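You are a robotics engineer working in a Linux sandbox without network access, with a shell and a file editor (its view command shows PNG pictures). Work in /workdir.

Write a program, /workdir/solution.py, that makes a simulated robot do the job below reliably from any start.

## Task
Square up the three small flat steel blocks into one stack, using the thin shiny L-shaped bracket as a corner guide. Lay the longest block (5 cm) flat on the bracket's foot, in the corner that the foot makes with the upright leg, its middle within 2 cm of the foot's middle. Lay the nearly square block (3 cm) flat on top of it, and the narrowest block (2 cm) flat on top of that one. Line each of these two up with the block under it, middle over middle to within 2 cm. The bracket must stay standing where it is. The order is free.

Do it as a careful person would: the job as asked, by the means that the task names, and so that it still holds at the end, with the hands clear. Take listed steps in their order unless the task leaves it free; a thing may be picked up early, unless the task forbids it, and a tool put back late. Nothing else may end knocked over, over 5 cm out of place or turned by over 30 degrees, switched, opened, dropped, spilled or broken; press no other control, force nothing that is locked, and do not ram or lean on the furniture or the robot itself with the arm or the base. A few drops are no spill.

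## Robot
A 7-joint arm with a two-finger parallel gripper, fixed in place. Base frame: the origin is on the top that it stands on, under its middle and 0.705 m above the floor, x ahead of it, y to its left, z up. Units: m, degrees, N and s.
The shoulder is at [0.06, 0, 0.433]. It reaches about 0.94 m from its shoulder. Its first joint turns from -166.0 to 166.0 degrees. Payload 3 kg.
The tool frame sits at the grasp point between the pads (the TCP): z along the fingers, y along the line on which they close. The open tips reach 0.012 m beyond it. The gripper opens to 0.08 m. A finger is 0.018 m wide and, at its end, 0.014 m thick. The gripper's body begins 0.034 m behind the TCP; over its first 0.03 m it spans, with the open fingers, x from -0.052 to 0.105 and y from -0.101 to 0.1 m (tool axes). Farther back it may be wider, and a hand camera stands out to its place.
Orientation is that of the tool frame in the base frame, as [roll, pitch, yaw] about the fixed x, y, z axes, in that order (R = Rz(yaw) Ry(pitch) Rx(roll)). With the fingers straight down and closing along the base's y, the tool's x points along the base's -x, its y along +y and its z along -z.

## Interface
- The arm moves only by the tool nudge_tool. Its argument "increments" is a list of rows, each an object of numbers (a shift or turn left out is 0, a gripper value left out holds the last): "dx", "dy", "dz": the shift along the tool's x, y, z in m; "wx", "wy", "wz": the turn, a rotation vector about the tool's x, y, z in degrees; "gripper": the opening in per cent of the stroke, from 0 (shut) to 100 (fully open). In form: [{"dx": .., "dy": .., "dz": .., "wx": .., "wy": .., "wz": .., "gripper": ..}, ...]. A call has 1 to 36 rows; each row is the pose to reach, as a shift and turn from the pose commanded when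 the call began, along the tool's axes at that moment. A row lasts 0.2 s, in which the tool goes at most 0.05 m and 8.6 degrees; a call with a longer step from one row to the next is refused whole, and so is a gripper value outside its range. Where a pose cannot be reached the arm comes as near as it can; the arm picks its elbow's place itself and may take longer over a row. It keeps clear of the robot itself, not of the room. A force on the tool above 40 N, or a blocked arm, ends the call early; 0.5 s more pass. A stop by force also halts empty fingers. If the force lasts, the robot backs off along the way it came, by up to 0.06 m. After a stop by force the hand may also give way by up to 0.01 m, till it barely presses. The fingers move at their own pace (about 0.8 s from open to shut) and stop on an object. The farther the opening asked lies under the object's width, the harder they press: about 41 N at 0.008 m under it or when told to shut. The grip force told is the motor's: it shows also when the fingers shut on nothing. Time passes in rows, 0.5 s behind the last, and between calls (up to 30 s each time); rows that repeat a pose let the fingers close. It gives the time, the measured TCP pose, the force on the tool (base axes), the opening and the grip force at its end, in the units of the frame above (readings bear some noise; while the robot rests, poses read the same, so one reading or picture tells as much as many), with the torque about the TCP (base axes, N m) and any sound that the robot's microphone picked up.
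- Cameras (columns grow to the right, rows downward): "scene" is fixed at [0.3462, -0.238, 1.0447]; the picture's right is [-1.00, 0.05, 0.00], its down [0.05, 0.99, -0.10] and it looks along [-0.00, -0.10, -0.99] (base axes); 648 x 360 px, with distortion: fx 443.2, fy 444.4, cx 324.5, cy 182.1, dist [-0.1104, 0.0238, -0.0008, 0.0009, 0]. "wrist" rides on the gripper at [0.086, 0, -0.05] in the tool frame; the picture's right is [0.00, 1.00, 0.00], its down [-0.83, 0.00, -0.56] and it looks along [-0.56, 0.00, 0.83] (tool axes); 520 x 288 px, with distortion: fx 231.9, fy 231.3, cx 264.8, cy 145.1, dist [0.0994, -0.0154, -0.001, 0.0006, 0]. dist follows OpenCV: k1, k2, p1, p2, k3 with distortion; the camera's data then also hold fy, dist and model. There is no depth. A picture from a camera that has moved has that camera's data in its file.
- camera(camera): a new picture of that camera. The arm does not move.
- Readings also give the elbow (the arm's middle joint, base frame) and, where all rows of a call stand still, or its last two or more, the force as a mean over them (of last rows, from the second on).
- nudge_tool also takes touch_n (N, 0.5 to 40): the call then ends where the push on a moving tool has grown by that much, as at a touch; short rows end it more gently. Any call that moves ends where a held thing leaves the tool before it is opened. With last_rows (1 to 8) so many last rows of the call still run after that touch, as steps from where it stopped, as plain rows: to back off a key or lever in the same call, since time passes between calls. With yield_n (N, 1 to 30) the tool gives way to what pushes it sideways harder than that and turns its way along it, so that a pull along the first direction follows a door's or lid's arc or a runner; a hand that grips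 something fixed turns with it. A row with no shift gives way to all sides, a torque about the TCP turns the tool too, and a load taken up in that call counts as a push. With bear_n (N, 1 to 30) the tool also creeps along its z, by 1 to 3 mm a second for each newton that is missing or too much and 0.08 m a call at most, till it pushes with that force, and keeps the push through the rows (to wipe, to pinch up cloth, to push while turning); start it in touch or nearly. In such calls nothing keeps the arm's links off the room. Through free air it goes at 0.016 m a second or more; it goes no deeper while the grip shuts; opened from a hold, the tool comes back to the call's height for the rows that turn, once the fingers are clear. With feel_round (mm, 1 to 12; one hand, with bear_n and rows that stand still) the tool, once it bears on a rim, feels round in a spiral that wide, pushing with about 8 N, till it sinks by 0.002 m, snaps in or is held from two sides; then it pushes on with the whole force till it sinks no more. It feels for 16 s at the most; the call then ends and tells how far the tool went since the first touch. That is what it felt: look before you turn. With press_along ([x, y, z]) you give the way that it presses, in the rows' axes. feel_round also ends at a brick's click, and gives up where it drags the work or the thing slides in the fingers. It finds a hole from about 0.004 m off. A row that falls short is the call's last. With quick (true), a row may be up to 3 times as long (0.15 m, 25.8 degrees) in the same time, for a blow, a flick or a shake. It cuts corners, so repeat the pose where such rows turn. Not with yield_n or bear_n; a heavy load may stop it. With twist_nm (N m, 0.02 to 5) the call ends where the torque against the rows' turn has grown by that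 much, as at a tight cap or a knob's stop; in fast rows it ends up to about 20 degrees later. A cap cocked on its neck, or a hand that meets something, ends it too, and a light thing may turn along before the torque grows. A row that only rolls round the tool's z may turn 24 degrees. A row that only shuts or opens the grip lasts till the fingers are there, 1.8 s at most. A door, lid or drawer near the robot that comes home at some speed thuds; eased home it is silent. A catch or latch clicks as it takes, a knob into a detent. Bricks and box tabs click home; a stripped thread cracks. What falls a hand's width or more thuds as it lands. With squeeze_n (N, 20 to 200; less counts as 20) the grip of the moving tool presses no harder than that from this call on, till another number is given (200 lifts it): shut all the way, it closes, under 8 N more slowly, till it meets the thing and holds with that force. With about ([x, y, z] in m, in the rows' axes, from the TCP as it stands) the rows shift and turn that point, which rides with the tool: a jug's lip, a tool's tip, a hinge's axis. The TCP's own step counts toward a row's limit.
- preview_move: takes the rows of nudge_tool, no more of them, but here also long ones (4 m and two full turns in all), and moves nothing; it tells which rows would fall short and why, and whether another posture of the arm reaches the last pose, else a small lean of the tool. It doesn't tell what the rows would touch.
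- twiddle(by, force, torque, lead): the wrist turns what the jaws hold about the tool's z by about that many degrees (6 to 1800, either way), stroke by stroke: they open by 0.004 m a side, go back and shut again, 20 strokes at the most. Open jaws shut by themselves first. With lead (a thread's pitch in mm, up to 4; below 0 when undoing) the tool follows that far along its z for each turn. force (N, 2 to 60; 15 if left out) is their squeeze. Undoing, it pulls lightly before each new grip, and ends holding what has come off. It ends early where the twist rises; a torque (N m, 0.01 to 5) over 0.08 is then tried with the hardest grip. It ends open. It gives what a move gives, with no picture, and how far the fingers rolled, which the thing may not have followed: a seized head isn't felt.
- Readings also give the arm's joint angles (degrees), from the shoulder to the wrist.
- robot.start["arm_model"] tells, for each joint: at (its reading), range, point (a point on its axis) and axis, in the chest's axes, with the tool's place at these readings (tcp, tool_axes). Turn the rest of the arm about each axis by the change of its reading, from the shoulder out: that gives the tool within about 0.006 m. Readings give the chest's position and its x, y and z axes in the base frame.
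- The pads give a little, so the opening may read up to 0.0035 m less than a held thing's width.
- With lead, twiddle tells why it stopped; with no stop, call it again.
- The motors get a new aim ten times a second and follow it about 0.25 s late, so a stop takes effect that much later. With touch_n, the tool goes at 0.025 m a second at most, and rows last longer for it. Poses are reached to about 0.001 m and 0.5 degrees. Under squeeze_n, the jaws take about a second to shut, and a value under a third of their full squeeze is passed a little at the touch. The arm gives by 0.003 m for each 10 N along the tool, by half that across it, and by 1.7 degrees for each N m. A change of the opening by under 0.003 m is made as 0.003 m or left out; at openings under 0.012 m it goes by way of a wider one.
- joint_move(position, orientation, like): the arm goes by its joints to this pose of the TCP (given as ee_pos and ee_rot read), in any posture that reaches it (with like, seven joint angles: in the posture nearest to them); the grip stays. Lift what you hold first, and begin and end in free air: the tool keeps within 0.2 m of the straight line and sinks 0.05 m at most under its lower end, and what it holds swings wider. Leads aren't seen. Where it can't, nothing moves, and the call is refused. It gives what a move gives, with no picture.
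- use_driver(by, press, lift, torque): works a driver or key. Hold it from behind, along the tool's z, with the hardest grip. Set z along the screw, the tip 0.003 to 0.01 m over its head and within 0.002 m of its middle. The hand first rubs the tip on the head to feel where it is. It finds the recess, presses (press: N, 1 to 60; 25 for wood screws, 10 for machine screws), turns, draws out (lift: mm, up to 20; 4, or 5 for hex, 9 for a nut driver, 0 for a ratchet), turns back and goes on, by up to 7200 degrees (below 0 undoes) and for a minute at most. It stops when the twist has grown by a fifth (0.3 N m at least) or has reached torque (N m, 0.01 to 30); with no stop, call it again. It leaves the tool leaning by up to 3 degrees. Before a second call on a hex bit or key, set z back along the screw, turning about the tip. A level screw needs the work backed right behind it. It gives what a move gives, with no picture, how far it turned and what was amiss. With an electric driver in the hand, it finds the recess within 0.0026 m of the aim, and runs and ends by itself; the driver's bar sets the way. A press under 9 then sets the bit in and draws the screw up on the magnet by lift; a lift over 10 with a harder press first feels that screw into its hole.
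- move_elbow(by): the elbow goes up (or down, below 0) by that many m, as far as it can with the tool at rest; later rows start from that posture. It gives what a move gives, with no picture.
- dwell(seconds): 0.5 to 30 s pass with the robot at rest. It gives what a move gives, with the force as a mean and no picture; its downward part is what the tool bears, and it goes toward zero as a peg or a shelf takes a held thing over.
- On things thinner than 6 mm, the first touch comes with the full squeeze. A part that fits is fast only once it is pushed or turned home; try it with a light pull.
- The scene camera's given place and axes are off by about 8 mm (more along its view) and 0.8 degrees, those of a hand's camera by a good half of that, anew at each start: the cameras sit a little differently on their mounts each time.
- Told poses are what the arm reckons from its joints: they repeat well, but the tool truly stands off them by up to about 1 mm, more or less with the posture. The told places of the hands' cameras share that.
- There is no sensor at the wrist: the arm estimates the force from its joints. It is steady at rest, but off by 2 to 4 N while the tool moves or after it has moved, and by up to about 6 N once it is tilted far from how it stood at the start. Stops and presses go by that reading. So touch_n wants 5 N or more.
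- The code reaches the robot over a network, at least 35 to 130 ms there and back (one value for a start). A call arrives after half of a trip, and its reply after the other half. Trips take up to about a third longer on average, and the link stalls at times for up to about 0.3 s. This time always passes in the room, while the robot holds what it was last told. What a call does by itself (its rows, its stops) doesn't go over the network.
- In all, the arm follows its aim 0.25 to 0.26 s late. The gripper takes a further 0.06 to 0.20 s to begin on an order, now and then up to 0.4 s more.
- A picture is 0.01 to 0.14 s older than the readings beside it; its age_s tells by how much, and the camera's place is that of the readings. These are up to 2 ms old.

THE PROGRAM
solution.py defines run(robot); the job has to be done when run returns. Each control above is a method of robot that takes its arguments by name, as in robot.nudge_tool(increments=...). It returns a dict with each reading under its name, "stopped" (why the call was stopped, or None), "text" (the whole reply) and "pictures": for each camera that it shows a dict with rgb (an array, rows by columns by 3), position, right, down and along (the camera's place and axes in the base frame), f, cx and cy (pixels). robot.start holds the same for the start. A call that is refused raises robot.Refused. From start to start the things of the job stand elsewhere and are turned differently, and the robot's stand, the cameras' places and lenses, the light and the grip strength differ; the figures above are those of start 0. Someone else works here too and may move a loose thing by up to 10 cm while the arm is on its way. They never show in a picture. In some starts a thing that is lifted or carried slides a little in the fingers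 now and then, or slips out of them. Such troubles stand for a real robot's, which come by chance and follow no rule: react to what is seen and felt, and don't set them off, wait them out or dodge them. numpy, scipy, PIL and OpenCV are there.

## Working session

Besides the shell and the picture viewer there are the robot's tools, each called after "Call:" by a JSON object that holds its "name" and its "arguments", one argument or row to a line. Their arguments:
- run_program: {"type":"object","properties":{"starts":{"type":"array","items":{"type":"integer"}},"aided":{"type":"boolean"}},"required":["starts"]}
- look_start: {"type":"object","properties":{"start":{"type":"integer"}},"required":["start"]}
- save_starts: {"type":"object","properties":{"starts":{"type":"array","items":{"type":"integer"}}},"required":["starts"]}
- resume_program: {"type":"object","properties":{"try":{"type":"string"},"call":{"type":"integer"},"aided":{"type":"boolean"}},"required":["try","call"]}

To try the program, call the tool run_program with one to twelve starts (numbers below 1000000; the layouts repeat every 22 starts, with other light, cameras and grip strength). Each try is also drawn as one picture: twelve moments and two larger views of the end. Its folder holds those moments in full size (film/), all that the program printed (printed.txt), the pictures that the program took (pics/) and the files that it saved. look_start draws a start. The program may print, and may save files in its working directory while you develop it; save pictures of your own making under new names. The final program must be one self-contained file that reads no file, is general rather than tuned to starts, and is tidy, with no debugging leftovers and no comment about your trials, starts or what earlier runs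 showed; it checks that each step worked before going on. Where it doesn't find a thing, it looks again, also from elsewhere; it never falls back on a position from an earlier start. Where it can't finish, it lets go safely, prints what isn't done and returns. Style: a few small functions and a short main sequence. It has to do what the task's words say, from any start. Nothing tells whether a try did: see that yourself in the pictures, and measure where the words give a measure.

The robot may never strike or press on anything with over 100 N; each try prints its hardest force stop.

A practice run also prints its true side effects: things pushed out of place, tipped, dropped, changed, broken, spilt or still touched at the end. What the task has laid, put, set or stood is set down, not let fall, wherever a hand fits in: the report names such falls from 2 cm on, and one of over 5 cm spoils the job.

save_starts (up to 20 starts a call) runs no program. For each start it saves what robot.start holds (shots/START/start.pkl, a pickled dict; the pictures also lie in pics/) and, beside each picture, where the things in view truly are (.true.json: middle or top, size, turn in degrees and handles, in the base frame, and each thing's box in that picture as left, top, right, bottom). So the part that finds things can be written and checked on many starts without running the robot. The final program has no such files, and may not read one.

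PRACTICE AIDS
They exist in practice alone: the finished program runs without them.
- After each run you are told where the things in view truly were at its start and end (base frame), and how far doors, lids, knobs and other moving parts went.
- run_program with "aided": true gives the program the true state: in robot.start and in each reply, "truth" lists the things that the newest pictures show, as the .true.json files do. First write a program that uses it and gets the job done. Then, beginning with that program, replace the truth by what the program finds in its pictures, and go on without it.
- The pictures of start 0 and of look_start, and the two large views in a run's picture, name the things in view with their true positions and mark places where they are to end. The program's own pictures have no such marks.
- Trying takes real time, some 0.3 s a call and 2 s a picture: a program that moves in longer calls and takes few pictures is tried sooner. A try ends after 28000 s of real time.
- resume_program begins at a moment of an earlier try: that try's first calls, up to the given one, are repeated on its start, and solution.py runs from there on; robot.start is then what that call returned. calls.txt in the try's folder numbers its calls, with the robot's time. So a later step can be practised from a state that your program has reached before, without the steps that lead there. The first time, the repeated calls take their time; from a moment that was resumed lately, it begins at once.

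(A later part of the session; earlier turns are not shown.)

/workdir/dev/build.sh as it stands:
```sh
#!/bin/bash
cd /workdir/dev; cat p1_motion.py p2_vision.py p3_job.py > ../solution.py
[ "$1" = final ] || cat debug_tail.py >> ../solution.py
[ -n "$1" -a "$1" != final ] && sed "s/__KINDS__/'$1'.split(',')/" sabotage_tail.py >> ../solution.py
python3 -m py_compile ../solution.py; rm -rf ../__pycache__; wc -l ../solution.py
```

```bash
cd /workdir/dev && ./build.sh final && wc -l ../solution.py && awk 'length>120' ../solution.py | wc -l && cat ../solution.py
```

```text
1000 ../solution.py
1000 ../solution.py
0
"""Stacks three steel blocks in the corner of an angle bracket.

The things are found by fitting their outlines to the edges in the cameras' pictures. Each round of the main
sequence looks at the bench, then moves one block. Poses are 4 x 4 matrices; units are m, degrees and N.
"""
import contextlib
import copy
import itertools
from collections import Counter, namedtuple

import cv2
import numpy as np
from scipy import ndimage
from scipy.spatial.transform import Rotation

SHEET, WIDTH, THICK = 0.0025, 0.035, 0.009  # the bracket's sheet; the blocks' width and thickness
HOVER, HIGH, CLEAR = 0.125, 0.19, 0.25  # tool heights: for carrying, for wide looks, above all that stands about
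BRINK = 0.13  # a block that is held high is kept so far from the table's edge


# ---------------------------------------------------------------- geometry

def frame(position, axes=np.eye(3)):
    pose = np.zeros(np.shape(position)[:-1] + (4, 4))
    pose[..., :3, :3], pose[..., :3, 3], pose[..., 3, 3] = axes, position, 1
    return pose


def screw(motion):
    """Poses from shifts and rotation vectors."""
    axes = Rotation.from_rotvec(motion[..., 3:].reshape(-1, 3)).as_matrix()
    return frame(motion[..., :3], axes.reshape(motion.shape[:-1] + (3, 3)))


def shift(x=0.0, y=0.0, z=0.0):
    return frame([x, y, z])


def turn(axis, degrees):
    return frame([0, 0, 0], Rotation.from_euler(axis, degrees, degrees=True).as_matrix())


def tool_pose(position, heading, lean):
    """Fingers down, camera side toward heading; a positive lean raises the camera."""
    return frame(position) @ turn("z", heading) @ turn("x", 180) @ turn("y", lean)


def heading_of(pose):
    return np.degrees(np.arctan2(pose[..., 0, 1], -pose[..., 1, 1]))


def yaw_of(pose):
    return np.degrees(np.arctan2(pose[..., 1, 0], pose[..., 0, 0]))


def apart(a, b):
    """The level distance between poses."""
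    return np.linalg.norm((a - b)[..., :2, 3], axis=-1)


def at_height(pose, z):
    pose = pose.copy()
    pose[..., 2, 3] = z
    return pose


def apply(pose, points):
    return points @ np.swapaxes(pose[..., :3, :3], -1, -2) + pose[..., None, :3, 3]


def gap_to(boxes, points):
    """For each set of points, the least distance to the boxes."""
    return np.min([np.linalg.norm(points - np.clip(points, *box), axis=-1).min(-1) for box in boxes], 0)


def wrap(degrees, period=360):
    return (degrees + period / 2) % period - period / 2


def read_pose(reply):
    return frame(reply["ee_pos"], Rotation.from_euler("xyz", reply["ee_rot"], degrees=True).as_matrix())


# ---------------------------------------------------------------- arm

class Setback(Exception):
    """A step did not go as planned; patience tells how often the same one is put up with."""

    def __init__(self, reason, patience=14):
        super().__init__(reason)
        self.patience = patience


class Chain:
    """Kinematics of the arm, for many postures at once."""

    def __init__(self, start):
        model = start["arm_model"]
        self.at = np.radians(model["at"])
        self.low, self.high = np.radians(model["range"]).T + [[0.04], [-0.04]]
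        self.point = np.array(model["point"]) + start["chest position"]
        self.axis = np.array(model["axis"]) / np.linalg.norm(model["axis"], axis=1)[:, None]
        self.home = frame(np.add(model["tcp"], start["chest position"]), read_pose(start)[:3, :3])

    def forward(self, joints):
        """Tool poses, and the axis and a point of each joint."""
        pose, axes, points = np.tile(np.eye(4), (len(joints), 1, 1)), [], []
        for angle, axis, point in zip((joints - self.at).T, self.axis, self.point):
            axes.append(pose[:, :3, :3] @ axis)
            points.append(pose[:, :3, :3] @ point + pose[:, :3, 3])
            pose[:, :3, :3] = pose[:, :3, :3] @ Rotation.from_rotvec(angle[:, None] * axis).as_matrix()
            pose[:, :3, 3] = points[-1] - pose[:, :3, :3] @ point
        return pose @ self.home, np.stack(axes, 1), np.stack(points, 1)

    def azimuth(self, poses):
        return np.degrees(np.arctan2(poses[..., 1, 3] - self.point[0, 1], poses[..., 0, 3] - self.point[0, 0]))

    def solve(self, poses, joints, weight=0.15, tidy=40):
        """Postures near the given ones that come closest to the poses, and the error that is left."""
        for step in range(tidy + 20):
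            now, axes, points = self.forward(joints)
            twist = Rotation.from_matrix(poses[:, :3, :3] @ now[:, :3, :3].transpose(0, 2, 1)).as_rotvec()
            error = np.c_[poses[:, :3, 3] - now[:, :3, 3], weight * twist]
            jacobian = np.concatenate([np.cross(axes, now[:, None, :3, 3] - points), weight * axes], 2)
            room = np.clip(np.minimum(joints - self.low, self.high - joints) / 0.2, 0.02, 1)
            weighted, jacobian = jacobian * room[..., None], jacobian.transpose(0, 2, 1)
            inverse = weighted @ np.linalg.inv(jacobian @ weighted + 5e-5 * np.eye(6))
            pull = 0.3 * (np.clip(joints, self.low + 0.2, self.high - 0.2) - joints)
            pull = (pull - joints * [0, 0, 0.15, 0, 0.08, 0, 0])[..., None] * (step < tidy)
            move = (pull + inverse @ (error[..., None] - jacobian @ pull))[..., 0]
            joints = np.clip(joints + move / np.maximum(1, np.abs(move).max(1) / 0.25)[:, None], self.low, self.high)
        return joints, np.linalg.norm(error, axis=1)

    def postures(self, poses):
        """Elbow-up postures for the poses, and whether each one is reached."""
        joints = np.tile([0.0, 35, 0, 115, 0, 30, 0], (len(poses), 1))
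        joints[:, 0] = self.azimuth(poses)
        joints[:, 6] = wrap(joints[:, 0] - heading_of(poses) + 225) - 45
        joints, error = self.solve(poses, np.clip(np.radians(joints), self.low + 0.1, self.high - 0.1))
        return joints, (error < 5e-4) & (np.abs(joints[:, 2]) < 1)

    def path(self, first, last):
        """Postures from first to last that keep the tool on a straight line and its closing line level."""
        seeds = np.linspace(first, last, 41)
        loose = self.forward(seeds)[0]
        headings, leans = np.unwrap(heading_of(loose), period=360), np.degrees(np.arcsin(loose[:, 2, 0]))
        line = [np.linspace(values[0], values[-1], 41) for values in (loose[:, :3, 3], headings, leans)]
        bent, stops = copy.deepcopy(self), [0]
        bent.low[3] = min(0.8, first[3], last[3])  # a stretched elbow leaves no slack at the stops
        joints, _ = bent.solve(np.array([tool_pose(*stop) for stop in zip(*line)]), seeds, 0.01, 0)
        for end in range(2, 41):
            shortcut = self.forward(np.linspace(joints[stops[-1]], joints[end], end - stops[-1] + 1))[0]
            stray = shortcut[:, :3, 3] - line[0][stops[-1]:end + 1]
            if stray[:, 2].min() < -0.006 or np.abs(stray).max() > 0.02:
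                stops.append(end - 1)
        return joints[stops[1:]]


class Arm:
    """Moves the arm, keeps its commanded pose and raises a Setback when a move is cut short."""

    def __init__(self, robot):
        self.robot, self.chain = robot, Chain(robot.start)
        self.reply, self.pose = robot.start, read_pose(robot.start)
        self.aim, self.failed, self.held = self.pose, [], 0

    def fail(self, reason, **options):
        """A Setback that also counts against the pose last aimed at."""
        self.failed.append(self.aim)
        return Setback(reason, **options)

    def reluctance(self, poses):
        """A cost for poses that are like those which did not work out."""
        return sum((apart(poses, pose) < 0.03) * (2 * (poses[:, :3, 0] @ pose[:3, 0] > 0.97)
                                                  + (np.abs(poses[:, :3, 1] @ pose[:3, 1]) > 0.99))
                   for pose in self.failed)

    def call(self, control, goal, **arguments):
        """Runs a control, and checks that the load is still held and the goal reached."""
        try:
            self.reply = control(**arguments)
        except self.robot.Refused as refusal:
            raise self.fail(f"a move was refused: {refusal}") from None
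        self.pose = read_pose(self.reply)
        if self.reply["width"] < self.held - 0.004 or self.held and "left the tool" in (self.reply["stopped"] or ""):
            self.held = 0
            raise Setback("a block slipped out of the fingers")
        if self.reply["stopped"]:
            raise Setback(self.reply["stopped"])
        if np.linalg.norm((self.pose - goal)[:3, 3]) > 0.004:
            raise self.fail("the arm fell short")
        self.pose = goal

    def glide(self, goal, speed=0.1, **options):
        """A straight move."""
        self.aim, change = goal, np.linalg.inv(self.pose) @ goal
        change = np.r_[change[:3, 3], Rotation.from_matrix(change[:3, :3]).as_rotvec(degrees=True)]
        count = int(min(35, 1 + max(np.linalg.norm(change[:3]) / (0.2 * speed), np.linalg.norm(change[3:]) / 5)))
        rows = [dict(zip(("dx", "dy", "dz", "wx", "wy", "wz"), (change * min(1, row / count)).tolist()))
                for row in range(1, count + 2)]
        self.call(self.robot.nudge_tool, goal, increments=rows, **options)

    def grip(self, opening):
        self.held = 0
        self.call(self.robot.nudge_tool, self.pose, increments=[{"gripper": min(100, opening / 0.0008)}])

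    def lower(self, goal, speed, force):
        """A straight move that ends at a touch; tells whether it did."""
        try:
            self.glide(goal, speed, touch_n=force)
        except Setback:
            if "force" not in (self.reply["stopped"] or ""):
                raise
            return True
        return False

    def rise(self, height=HOVER):
        if self.pose[2, 3] < height - 0.005:
            self.glide(at_height(self.pose, height))

    def travel(self, goal):
        """Goes over the things, in short joint moves, to a pose in free air."""
        self.rise()
        self.aim, posture = goal, self.chain.postures(goal[None])[0][0]
        between = self.chain.path(np.radians(self.reply["joint angles"]), posture)
        for like in [*between, posture]:
            stop = goal if like is posture else self.chain.forward(like[None])[0][0]
            self.call(self.robot.joint_move, stop, position=stop[:3, 3].tolist(), like=np.degrees(like).tolist(),
                      orientation=Rotation.from_matrix(stop[:3, :3]).as_euler("xyz", degrees=True).tolist())


# ---------------------------------------------------------------- vision

class Shape:
    """A solid made of boxes (lowest and highest corner), with points along its edges."""

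    def __init__(self, name, *boxes):
        self.name, self.boxes = name, np.array(boxes)
        self.corners = [np.array(list(itertools.product(*box.T))) for box in self.boxes]
        self.edges = np.array([(a, b) for box in self.corners for a, b in itertools.combinations(box, 2)
                               if np.count_nonzero(b - a) == 1 and np.linalg.norm(b - a) > 0.005])
        rows = []
        for a, b in self.edges:
            length = np.linalg.norm(b - a)
            rows += [(a + (b - a) * at / length, (b - a) / length)
                     for at in np.linspace(0.003, length - 0.003, int(length / 0.003))]
        self.points, self.tangents = np.array(rows).transpose(1, 0, 2)

    def crossing(self, eye, points, margin):
        """How far along the rays from the eye to the points they enter the solid; inf where they miss it."""
        first = np.inf
        for low, high in self.boxes:
            with np.errstate(divide="ignore", invalid="ignore"):
                a, b = (low - margin - eye) / (points - eye), (high + margin - eye) / (points - eye)
            enter, leave = np.minimum(a, b).max(-1), np.maximum(a, b).min(-1)
            first = np.minimum(first, np.where(enter < leave, enter, np.inf))
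        return first


BRACKET = Shape("bracket", [[-0.03, -0.02, 0], [0.03, 0.02, SHEET]], [[-0.03, -0.02, 0], [SHEET - 0.03, 0.02, 0.06]])
BLOCKS = [Shape(f"{length * 100:.0f} cm block", [[-length / 2, -WIDTH / 2, 0], [length / 2, WIDTH / 2, THICK]])
          for length in (0.05, 0.03, 0.02)]
TOPS = {block: Shape("top face", block.boxes[0] + [[0, 0, THICK - 0.0006], [0, 0, 0]]) for block in BLOCKS}
SEATS = [shift(SHEET - 0.005, 0, SHEET + level * THICK) for level in range(3)]  # in the bracket's frame
STACKS = [Shape("stack", *BRACKET.boxes, *(block.boxes[0] + seat[:3, 3] for block, seat in zip(BLOCKS[:count], SEATS)))
          for count in range(4)]
FLIPS = np.array([np.eye(4), turn("z", 180)])
SIDES = np.array([np.eye(4), shift(z=THICK) @ turn("x", 180)])  # a block as it is, and turned over
FLAT = np.array([0.01, 0.01, 0, 0, 0, 0.3])  # how far a fit may shift and turn (radians) a thing that lies flat
FREE = np.array([0.01, 0.01, 0.01, 0.2, 0.2, 0.3])
Sighting = namedtuple("Sighting", "shape pose trust shown")


class View:
    """A picture, its camera and its sharp edges. Pixels are complex numbers: column + 1j * row."""

    def __init__(self, picture, mount=np.eye(4)):
        self.rgb, self.lens = picture["rgb"], np.array(picture["dist"], float)
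        self.matrix = np.array([[picture["f"], 0, picture["cx"]], [0, picture["fy"], picture["cy"]], [0, 0, 1]])
        axes = np.array([picture[axis] for axis in ("right", "down", "along")]).T
        self.pose = frame(picture["position"], Rotation.from_matrix(axes).as_matrix()) @ mount
        self.tone = cv2.GaussianBlur(np.log(self.rgb.astype(np.float32) + 30), (0, 0), 0.7)
        fields = [((cv2.Scharr(tone, -1, 1, 0) + 1j * cv2.Scharr(tone, -1, 0, 1)) ** 2).mean(2) / 32 ** 2
                  for tone in (self.tone, self.tone - cv2.GaussianBlur(self.tone, (0, 0), 3))]
        self.strength = np.sqrt(np.minimum(*np.abs(fields)))
        self.doubled = np.exp(1j * np.angle(fields[1])).astype(np.complex64)
        self.floor = 0.004 + 2 * np.median(self.strength)
        self.known = np.pad(np.ones(np.subtract(self.strength.shape, 6), bool), 3)
        self.bare = self.bare_surface()
        gray = np.uint8(113 * (self.tone.mean(2) - np.log(30)))
        lines = cv2.createLineSegmentDetector(0, 1.0, 0.6, 1.0).detect(gray)[0]
        self.lines = np.reshape([] if lines is None else lines, (-1, 2, 2)) @ [1, 1j]

    def bare_surface(self):
        """The wide, plain and light parts of the picture: table and floor."""
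        smooth = cv2.GaussianBlur(self.rgb, (0, 0), 1.5) + 5.0
        light, red = smooth.sum(2) / np.percentile(smooth.sum(2), 75), np.log(smooth[..., 0] / smooth[..., 1])
        plain = (light > 0.4) & (red < np.median(red[light > 0.8]) + 0.2)
        labels, _ = ndimage.label(plain & ~ndimage.binary_dilation(self.strength > 1.5 * self.floor, np.ones((3, 3))))
        wide = np.uint8((np.bincount(labels.ravel()) > 1500)[labels] & (labels > 0))
        return cv2.morphologyEx(wide, cv2.MORPH_CLOSE, cv2.getStructuringElement(cv2.MORPH_ELLIPSE, (9, 9)))

    def project(self, points):
< truncated lines 308-729 >
...5)), (270, (0.05, 0))])
        pose, support, mount = refit(BRACKET, views, self.places[BRACKET], (0.008, 0.008), FLAT,
                                     [0.004] * 3 + [0.008] * 3, reaches=(16, 13, 10, 8, 6, 4, 3, 2, 2))
        self.place_bracket(pose, support)
        self.mount = mount
        for view in self.views + views:
            view.pose = view.pose @ mount
        for view in views:
            self.note(view)
        self.table += [pose[:2, 3] for pose in self.places.values()]

    def review(self):
        """Looks from all sides whether the bracket and the blocks on it are where they are thought to be."""
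        stacked, covered = self.stacked(), False
        views = self.circle([(180, (0.03, 0)), (90, (0.02, 0)), (0, (0, 0)), (270, (0.02, 0))])
        fits = [refit(shape, views, self.places[BRACKET], (0.008, 0.008))[:2] for shape in outlines(len(stacked))]
        self.place_bracket(*max(fits, key=lambda fitted: fitted[1]))
        views = [self.past_leg(view) for view in views]
        for block in BLOCKS[len(stacked):]:
            fallen = block in self.tumbled and block in self.traces and block not in self.places
            if fallen and apart(shift(*self.traces[block]), self.places[BRACKET]) < 0.08:
                self.inspect(block, views, self.traces[block])
            if block in self.places and self.height(block) > 0:
                views, covered = [view.without(self.places[block], block.corners) for view in views], True
        for block in reversed(stacked):
            pose, support, _ = refit(TOPS[block], views, self.places[block], (0.012, 0.008))
            if support > 0.64:
                self.places[block], covered = pose, True
                views = [view.without(pose, block.corners) for view in views]
            elif not covered:
                self.release(block, self.places[block], False)
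        self.limits.update(dict.fromkeys(self.stacked(), 0.015))
        self.disturbed = False

    def survey(self):
        """Brings the places up to date; tells whether a block is due and at hand."""
        self.find([BRACKET, *BLOCKS] if self.mount is None else [BRACKET])
        if BRACKET not in self.places:
            return False
        if self.mount is None:
            self.calibrate()
        if self.disturbed:
            self.review()
        while loose := BLOCKS[len(self.stacked()):]:
            if loose[0] in self.places and self.height(loose[0]) == 0:
                self.lose(loose[0])
            if not self.find([block for block in loose if block is loose[0] or block in self.traces]):
                return loose[0] in self.places
            if not self.lies_well(loose[0]):
                return True
        return False

    def confirm(self, block):
        """Makes sure that a block is still where it was, and places it more exactly."""
        view = self.photograph()
        pose, support, _ = refit(block, [self.past_leg(view)], self.places[block], (0.004, 0.004))
        if support < 0.5:
            self.lose(block)
            raise self.arm.fail(f"the {block.name} is not where it was")
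        if self.height(block) == 0:
            self.places[block] = pose
        self.keep(view)


# ---------------------------------------------------------------- handling

class Stacker:
    """Picks the blocks up and lays them down."""

    def __init__(self, arm, bench):
        self.arm, self.bench, self.block, self.grasp, self.borders = arm, bench, None, None, []

    def inward(self, pose):
        """The shift that takes a pose safely away from the table's edge."""
        for border in self.borders:
            if (lack := BRINK - (pose - border)[:3, 3] @ border[:3, 0]) > 0:
                return lack * border[:3, 0]
        return np.zeros(3)

    def hazard(self, poses, opening, block):
        """How risky tool poses are; infinite where the arm cannot take them or would meet a known thing."""
        palm, opening = apply(poses, np.concatenate(PALM.corners)), np.broadcast_to(opening, poses.shape[:-2])
        tips = apply(poses, FINGER.corners[0] * [1, 0, 1])[..., 2].min(-1) - np.abs(poses[..., 2, 1]) * opening / 2
        free = (gap_to(PLINTH, palm) > 0) & (palm[..., 2].min(-1) > 0.003) & (tips > -0.002)
        risk = np.full(free.shape, np.inf)
        if free.any():
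            risk[free] = self.risk(poses[free], opening[free, None], block)
        return risk

    def risk(self, poses, opening, block):
        """A cost for coming near known things, clutter and the joints' limits."""
        chain = self.arm.chain
        (low, reached), (high, above) = chain.postures(poses), chain.postures(at_height(poses, HOVER))
        _, axes, joints = chain.forward(low)
        forearm = np.stack([joints[:, 5] + along * (joints[:, 3] - joints[:, 5]) + aside * axes[:, 5]
                            for along in (0, 0.2) for aside in (-0.07, 0, 0.07)], 1)
        things = np.concatenate([[[0, 0, 1]]] + [apply(pose, other.points) for other, pose in self.bench.places.items()
                                                 if other is not block])
        things = things[things[:, 2] > poses[:, 2, 3].min() - 0.0125]
        local = apply(np.linalg.inv(poses), things)
        folded = np.dstack([local[..., 0], np.abs(local[..., 1]) - opening / 2, local[..., 2]])
        gap = np.min([gap_to(PALM.boxes, local), gap_to(FINGER.boxes, folded), forearm[..., 2].min(1) - 0.06,
                      np.linalg.norm(forearm[:, :, None] - things, axis=3).min((1, 2)) - 0.065], 0)
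        under = np.concatenate([apply(poses, SKIN), forearm - [0, 0, 0.06]], 1)
        risk = (clutter(self.bench.views, under) * np.interp(under[..., 2], [0.02, 0.06, 0.13], [6, 2, 0])).sum(1)
        risk += 10 * np.clip(1 - gap / 0.018, 0, 1) ** 2 + 20 * np.abs(poses[:, 2, 1]) + self.arm.reluctance(poses)
        risk += np.clip(1 - np.minimum(low - chain.low, chain.high - low).min(1) / 0.1, 0, 1)
        return np.where(reached & above & (np.abs(low - high).max(1) < 1) & (gap > 0.003), risk, np.inf)

    def free_spots(self, block):
        """Poses on bare table, away from its edge and between the places where things have lain."""
        table = np.array(self.bench.table)
        spots = [0.8 * (a + part * (b - a)) + 0.2 * table.mean(0)
                 for a, b in itertools.combinations(table, 2) for part in (0.25, 0.5, 0.75, 1)]
        spots = [spot + self.inward(shift(*spot))[:2] for spot in spots]
        spots = [shift(*spot) for spot in np.unique(np.round(np.divide(spots, 0.04)), axis=0) * 0.04]
        return np.array([spot @ turn("z", yaw) for spot in spots for yaw in range(0, 360, 30)
                         if all(apart(spot, pose) > 0.075 for other, pose in self.bench.places.items()
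                                if other is not block)])

    def plan(self, block, aside):
        """The grasp and the pose to lay a block down in: its seat, or a spot from where it can be grasped anew."""
        starts, ends = self.bench.places[block] @ FLIPS, self.bench.seat(block) @ FLIPS
        ways = grasps(block, float(starts[0, 2, 2]))
        take = ways.cost + self.hazard(starts[:, None] @ ways.entry, ways.span + 0.024, block)
        put = self.hazard(ends[:, None] @ ways.hold, ways.span + 0.012, block)
        direct, last = take.min(0) + put.min(0), ways.cost + put.min(0)
        way, cost = direct.argmin(), np.inf if aside else direct.min()
        end, least = ends[put[:, way].argmin()], take.min() + (0 if aside else last.min() + 2)
        if cost > least:
            spots, first = self.free_spots(block), take.min(0).argmin()
            tool, flat = ways.rest[first] @ ways.hold[first], ways.rest[first, 2, 2] > 0.3
            anew = FLIPS @ ways.hold[last.argmin()] if flat else FLIPS[1:] @ tool  # on edge: from the far side
            again = self.hazard(spots @ anew[:, None], WIDTH + 0.024, block).min(0).clip(0, 30)
            stop = self.hazard(spots @ tool, ways.span[first] + 0.012, block)
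            detour = least + stop + again + apart(spots, starts[0])
            if detour.min() < cost:
                way, cost, end = first, detour.min(), spots[detour.argmin()] @ ways.rest[first]
        if np.isinf(cost):
            self.bench.lose(block)
            raise Setback(f"there is no way to move the {block.name}")
        self.bench.places[block] = starts[take[:, way].argmin()]
        return Grasp(*(values[way] for values in ways)), end

    def ramp(self, tool):
        """Where to lift the held block to, or lower it from: on a free slant away from the table's edge, if any."""
        inward = self.inward(tool)
        steps = np.array([(0, 0), (0.5, 0), (0.5, -0.5), (0.5, 0.5), (1, 0), (1, -0.7), (1, 0.7)])
        tops = frame(steps @ [inward, np.cross([0, 0, 1], inward)]) @ at_height(tool, HOVER)
        ways = tool + np.linspace(0.12, 1, 9)[:, None, None, None] * (tops - tool)
        cost = self.hazard(ways, self.grasp.span, self.block).mean(0) + 5 * apart(tops, tool)
        cost -= 50 * np.linalg.norm(inward) * steps[:, 0]
        for shape, pose in self.bench.places.items():
            load = apply(np.linalg.inv(pose) @ ways @ np.linalg.inv(self.grasp.hold), self.block.points)
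            cost[gap_to(shape.boxes, load).min(0) < 0.006] = np.inf
        return tops[cost.argmin()]

    def pick(self, block, grasp):
        """Closes in on a block, with two more looks at it, grips it and lifts it."""
        arm, bench = self.arm, self.bench
        arm.grip(grasp.span + 0.024)
        arm.travel(at_height(bench.places[block] @ grasp.entry, HOVER))
        for clearance in (0.03, 0.005):
            bench.confirm(block)
            tool = bench.places[block] @ grasp.entry
            arm.glide(at_height(tool, arm.pose[2, 3]))
            if arm.lower(shift(z=clearance) @ tool, 0.025, 8):
                bench.disturbed = True
                raise arm.fail(f"the hand met something on its way to the {block.name}", patience=4)
        arm.lower(tool, 0.005, 6)
        bench.lose(block)
        bench.disturbed = True
        arm.grip(0)
        if abs(arm.reply["width"] - grasp.span) > 0.004:
            bench.tumbled.add(block)
            raise arm.fail(f"the fingers missed the {block.name}")
        self.block, self.grasp, arm.held = block, grasp, arm.reply["width"]
        arm.glide(self.ramp(arm.pose))

    def back(self, pose, distance):
        """The pose moved away from the bracket's leg."""
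        return frame(distance * self.bench.places[BRACKET][:3, 0]) @ pose

    def check_load(self, end):
        """From just short of the bracket: sees how the block sits in the fingers and that the bracket is there."""
        arm, bench = self.arm, self.bench
        arm.travel(self.back(self.ramp(self.back(end, 0.01) @ self.grasp.hold), 0.02))
        view = bench.photograph()
        pose, support, _ = refit(TOPS[self.block], [view], arm.pose @ np.linalg.inv(self.grasp.hold), (0.016, 0),
                                 [0.004, 0, 0.001, 0, 0, 0])
        if support < 0.5:
            raise arm.fail(f"the {self.block.name} does not sit well in the fingers")
        self.grasp = self.grasp._replace(hold=np.linalg.inv(pose) @ arm.pose)
        views, stack = [view.without(pose, self.block.corners, 4).without_glare()], STACKS[len(bench.stacked())]
        in_view = rate(stack, views, bench.places[BRACKET][None])[1][0] > 0.3
        if in_view and refit(stack, views, bench.places[BRACKET], (0, 0))[1] < 0.4:
            raise arm.fail("the bracket seems to have moved")

    def set_down(self, end, run_in=0.0):
        """Lowers the held block short of its pose, eases it there, and lets go once it is felt to rest."""
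        arm, tool = self.arm, end @ self.grasp.hold
        short = self.back(tool, run_in) if run_in else tool
        (arm.glide if run_in else arm.travel)(self.ramp(short))
        touched = arm.lower(shift(z=0.005) @ short, 0.025, 8)
        if arm.pose[2, 3] > tool[2, 3] + 0.01:
            raise arm.fail(f"the {self.block.name} met something on its way down")
        arm.glide(at_height(tool, arm.pose[2, 3] + 0.002 * touched), 0.015)
        if not arm.lower(shift(z=-0.005) @ tool, 0.005, 6):
            raise arm.fail(f"nothing bears the {self.block.name}")
        self.bench.release(self.block, end, end[2, 2] > 0.999)
        self.block = None
        arm.grip(self.grasp.span + 0.012)
        arm.rise()

    def move_next(self):
        """Moves the block that is due toward its seat, or clears away what lies in its way."""
        bench = self.bench
        due, *later = BLOCKS[len(bench.stacked()):]
        in_way = [block for block in later if block in bench.places
                  and (bench.height(block) > 0 or apart(bench.places[block], bench.seat(due)) < 0.055)]
        block = max([*in_way, due], key=bench.height)
        self.borders = borders(bench.views, bench.table)
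        grasp, end = self.plan(block, bool(in_way))
        self.pick(block, grasp)
        if apart(end, bench.seat(block)) > 0.001:
            return self.set_down(end)
        self.check_load(end)
        self.set_down(self.back(end, 0.0005), 0.008)
        bench.limits[block] = min(0.015, bench.limits[block] + 0.004)

    def free_hand(self):
        """Puts down what the hand still holds, and leaves it open above the things."""
        arm, bench = self.arm, self.bench
        if self.block and not arm.held:
            bench.release(self.block, arm.pose, False)
            self.block = None
        if self.block:
            spots = self.free_spots(self.block) @ self.grasp.rest
            cost = self.hazard(spots @ self.grasp.hold, self.grasp.span + 0.012, self.block)
            self.set_down(spots[np.argmin(cost + 5 * apart(spots, shift(*bench.traces[self.block])))])
        if arm.pose[2, 3] < 0.07:
            arm.grip(max(arm.reply["width"] + 0.012, WIDTH + 0.024))
        arm.rise()
        arm.grip(0.08)

    def withdraw(self):
        """Lets go safely, whatever has happened, and lifts the hand clear."""
        for _ in range(3):
            with contextlib.suppress(Setback):
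                self.free_hand()
                return self.arm.rise(HIGH)
        with contextlib.suppress(Setback):
            if self.block:
                self.arm.lower(at_height(self.arm.pose, 0), 0.02, 6)
            self.arm.grip(0.08)
            self.arm.rise(HIGH)


def run(robot):
    arm = Arm(robot)
    bench = Bench(arm)
    stacker, setbacks = Stacker(arm, bench), Counter()
    for _ in range(45):
        try:
            stacker.free_hand()
            if not bench.survey():
                break
            stacker.move_next()
        except Setback as setback:
            print(f"Setback: {setback}")
            setbacks[str(setback)] += 1
            if setbacks[str(setback)] > setback.patience:
                break
    stacker.withdraw()
    for block in BLOCKS[len(bench.stacked()):]:
        print(f"Not done: the {block.name} is not on the stack.")
```

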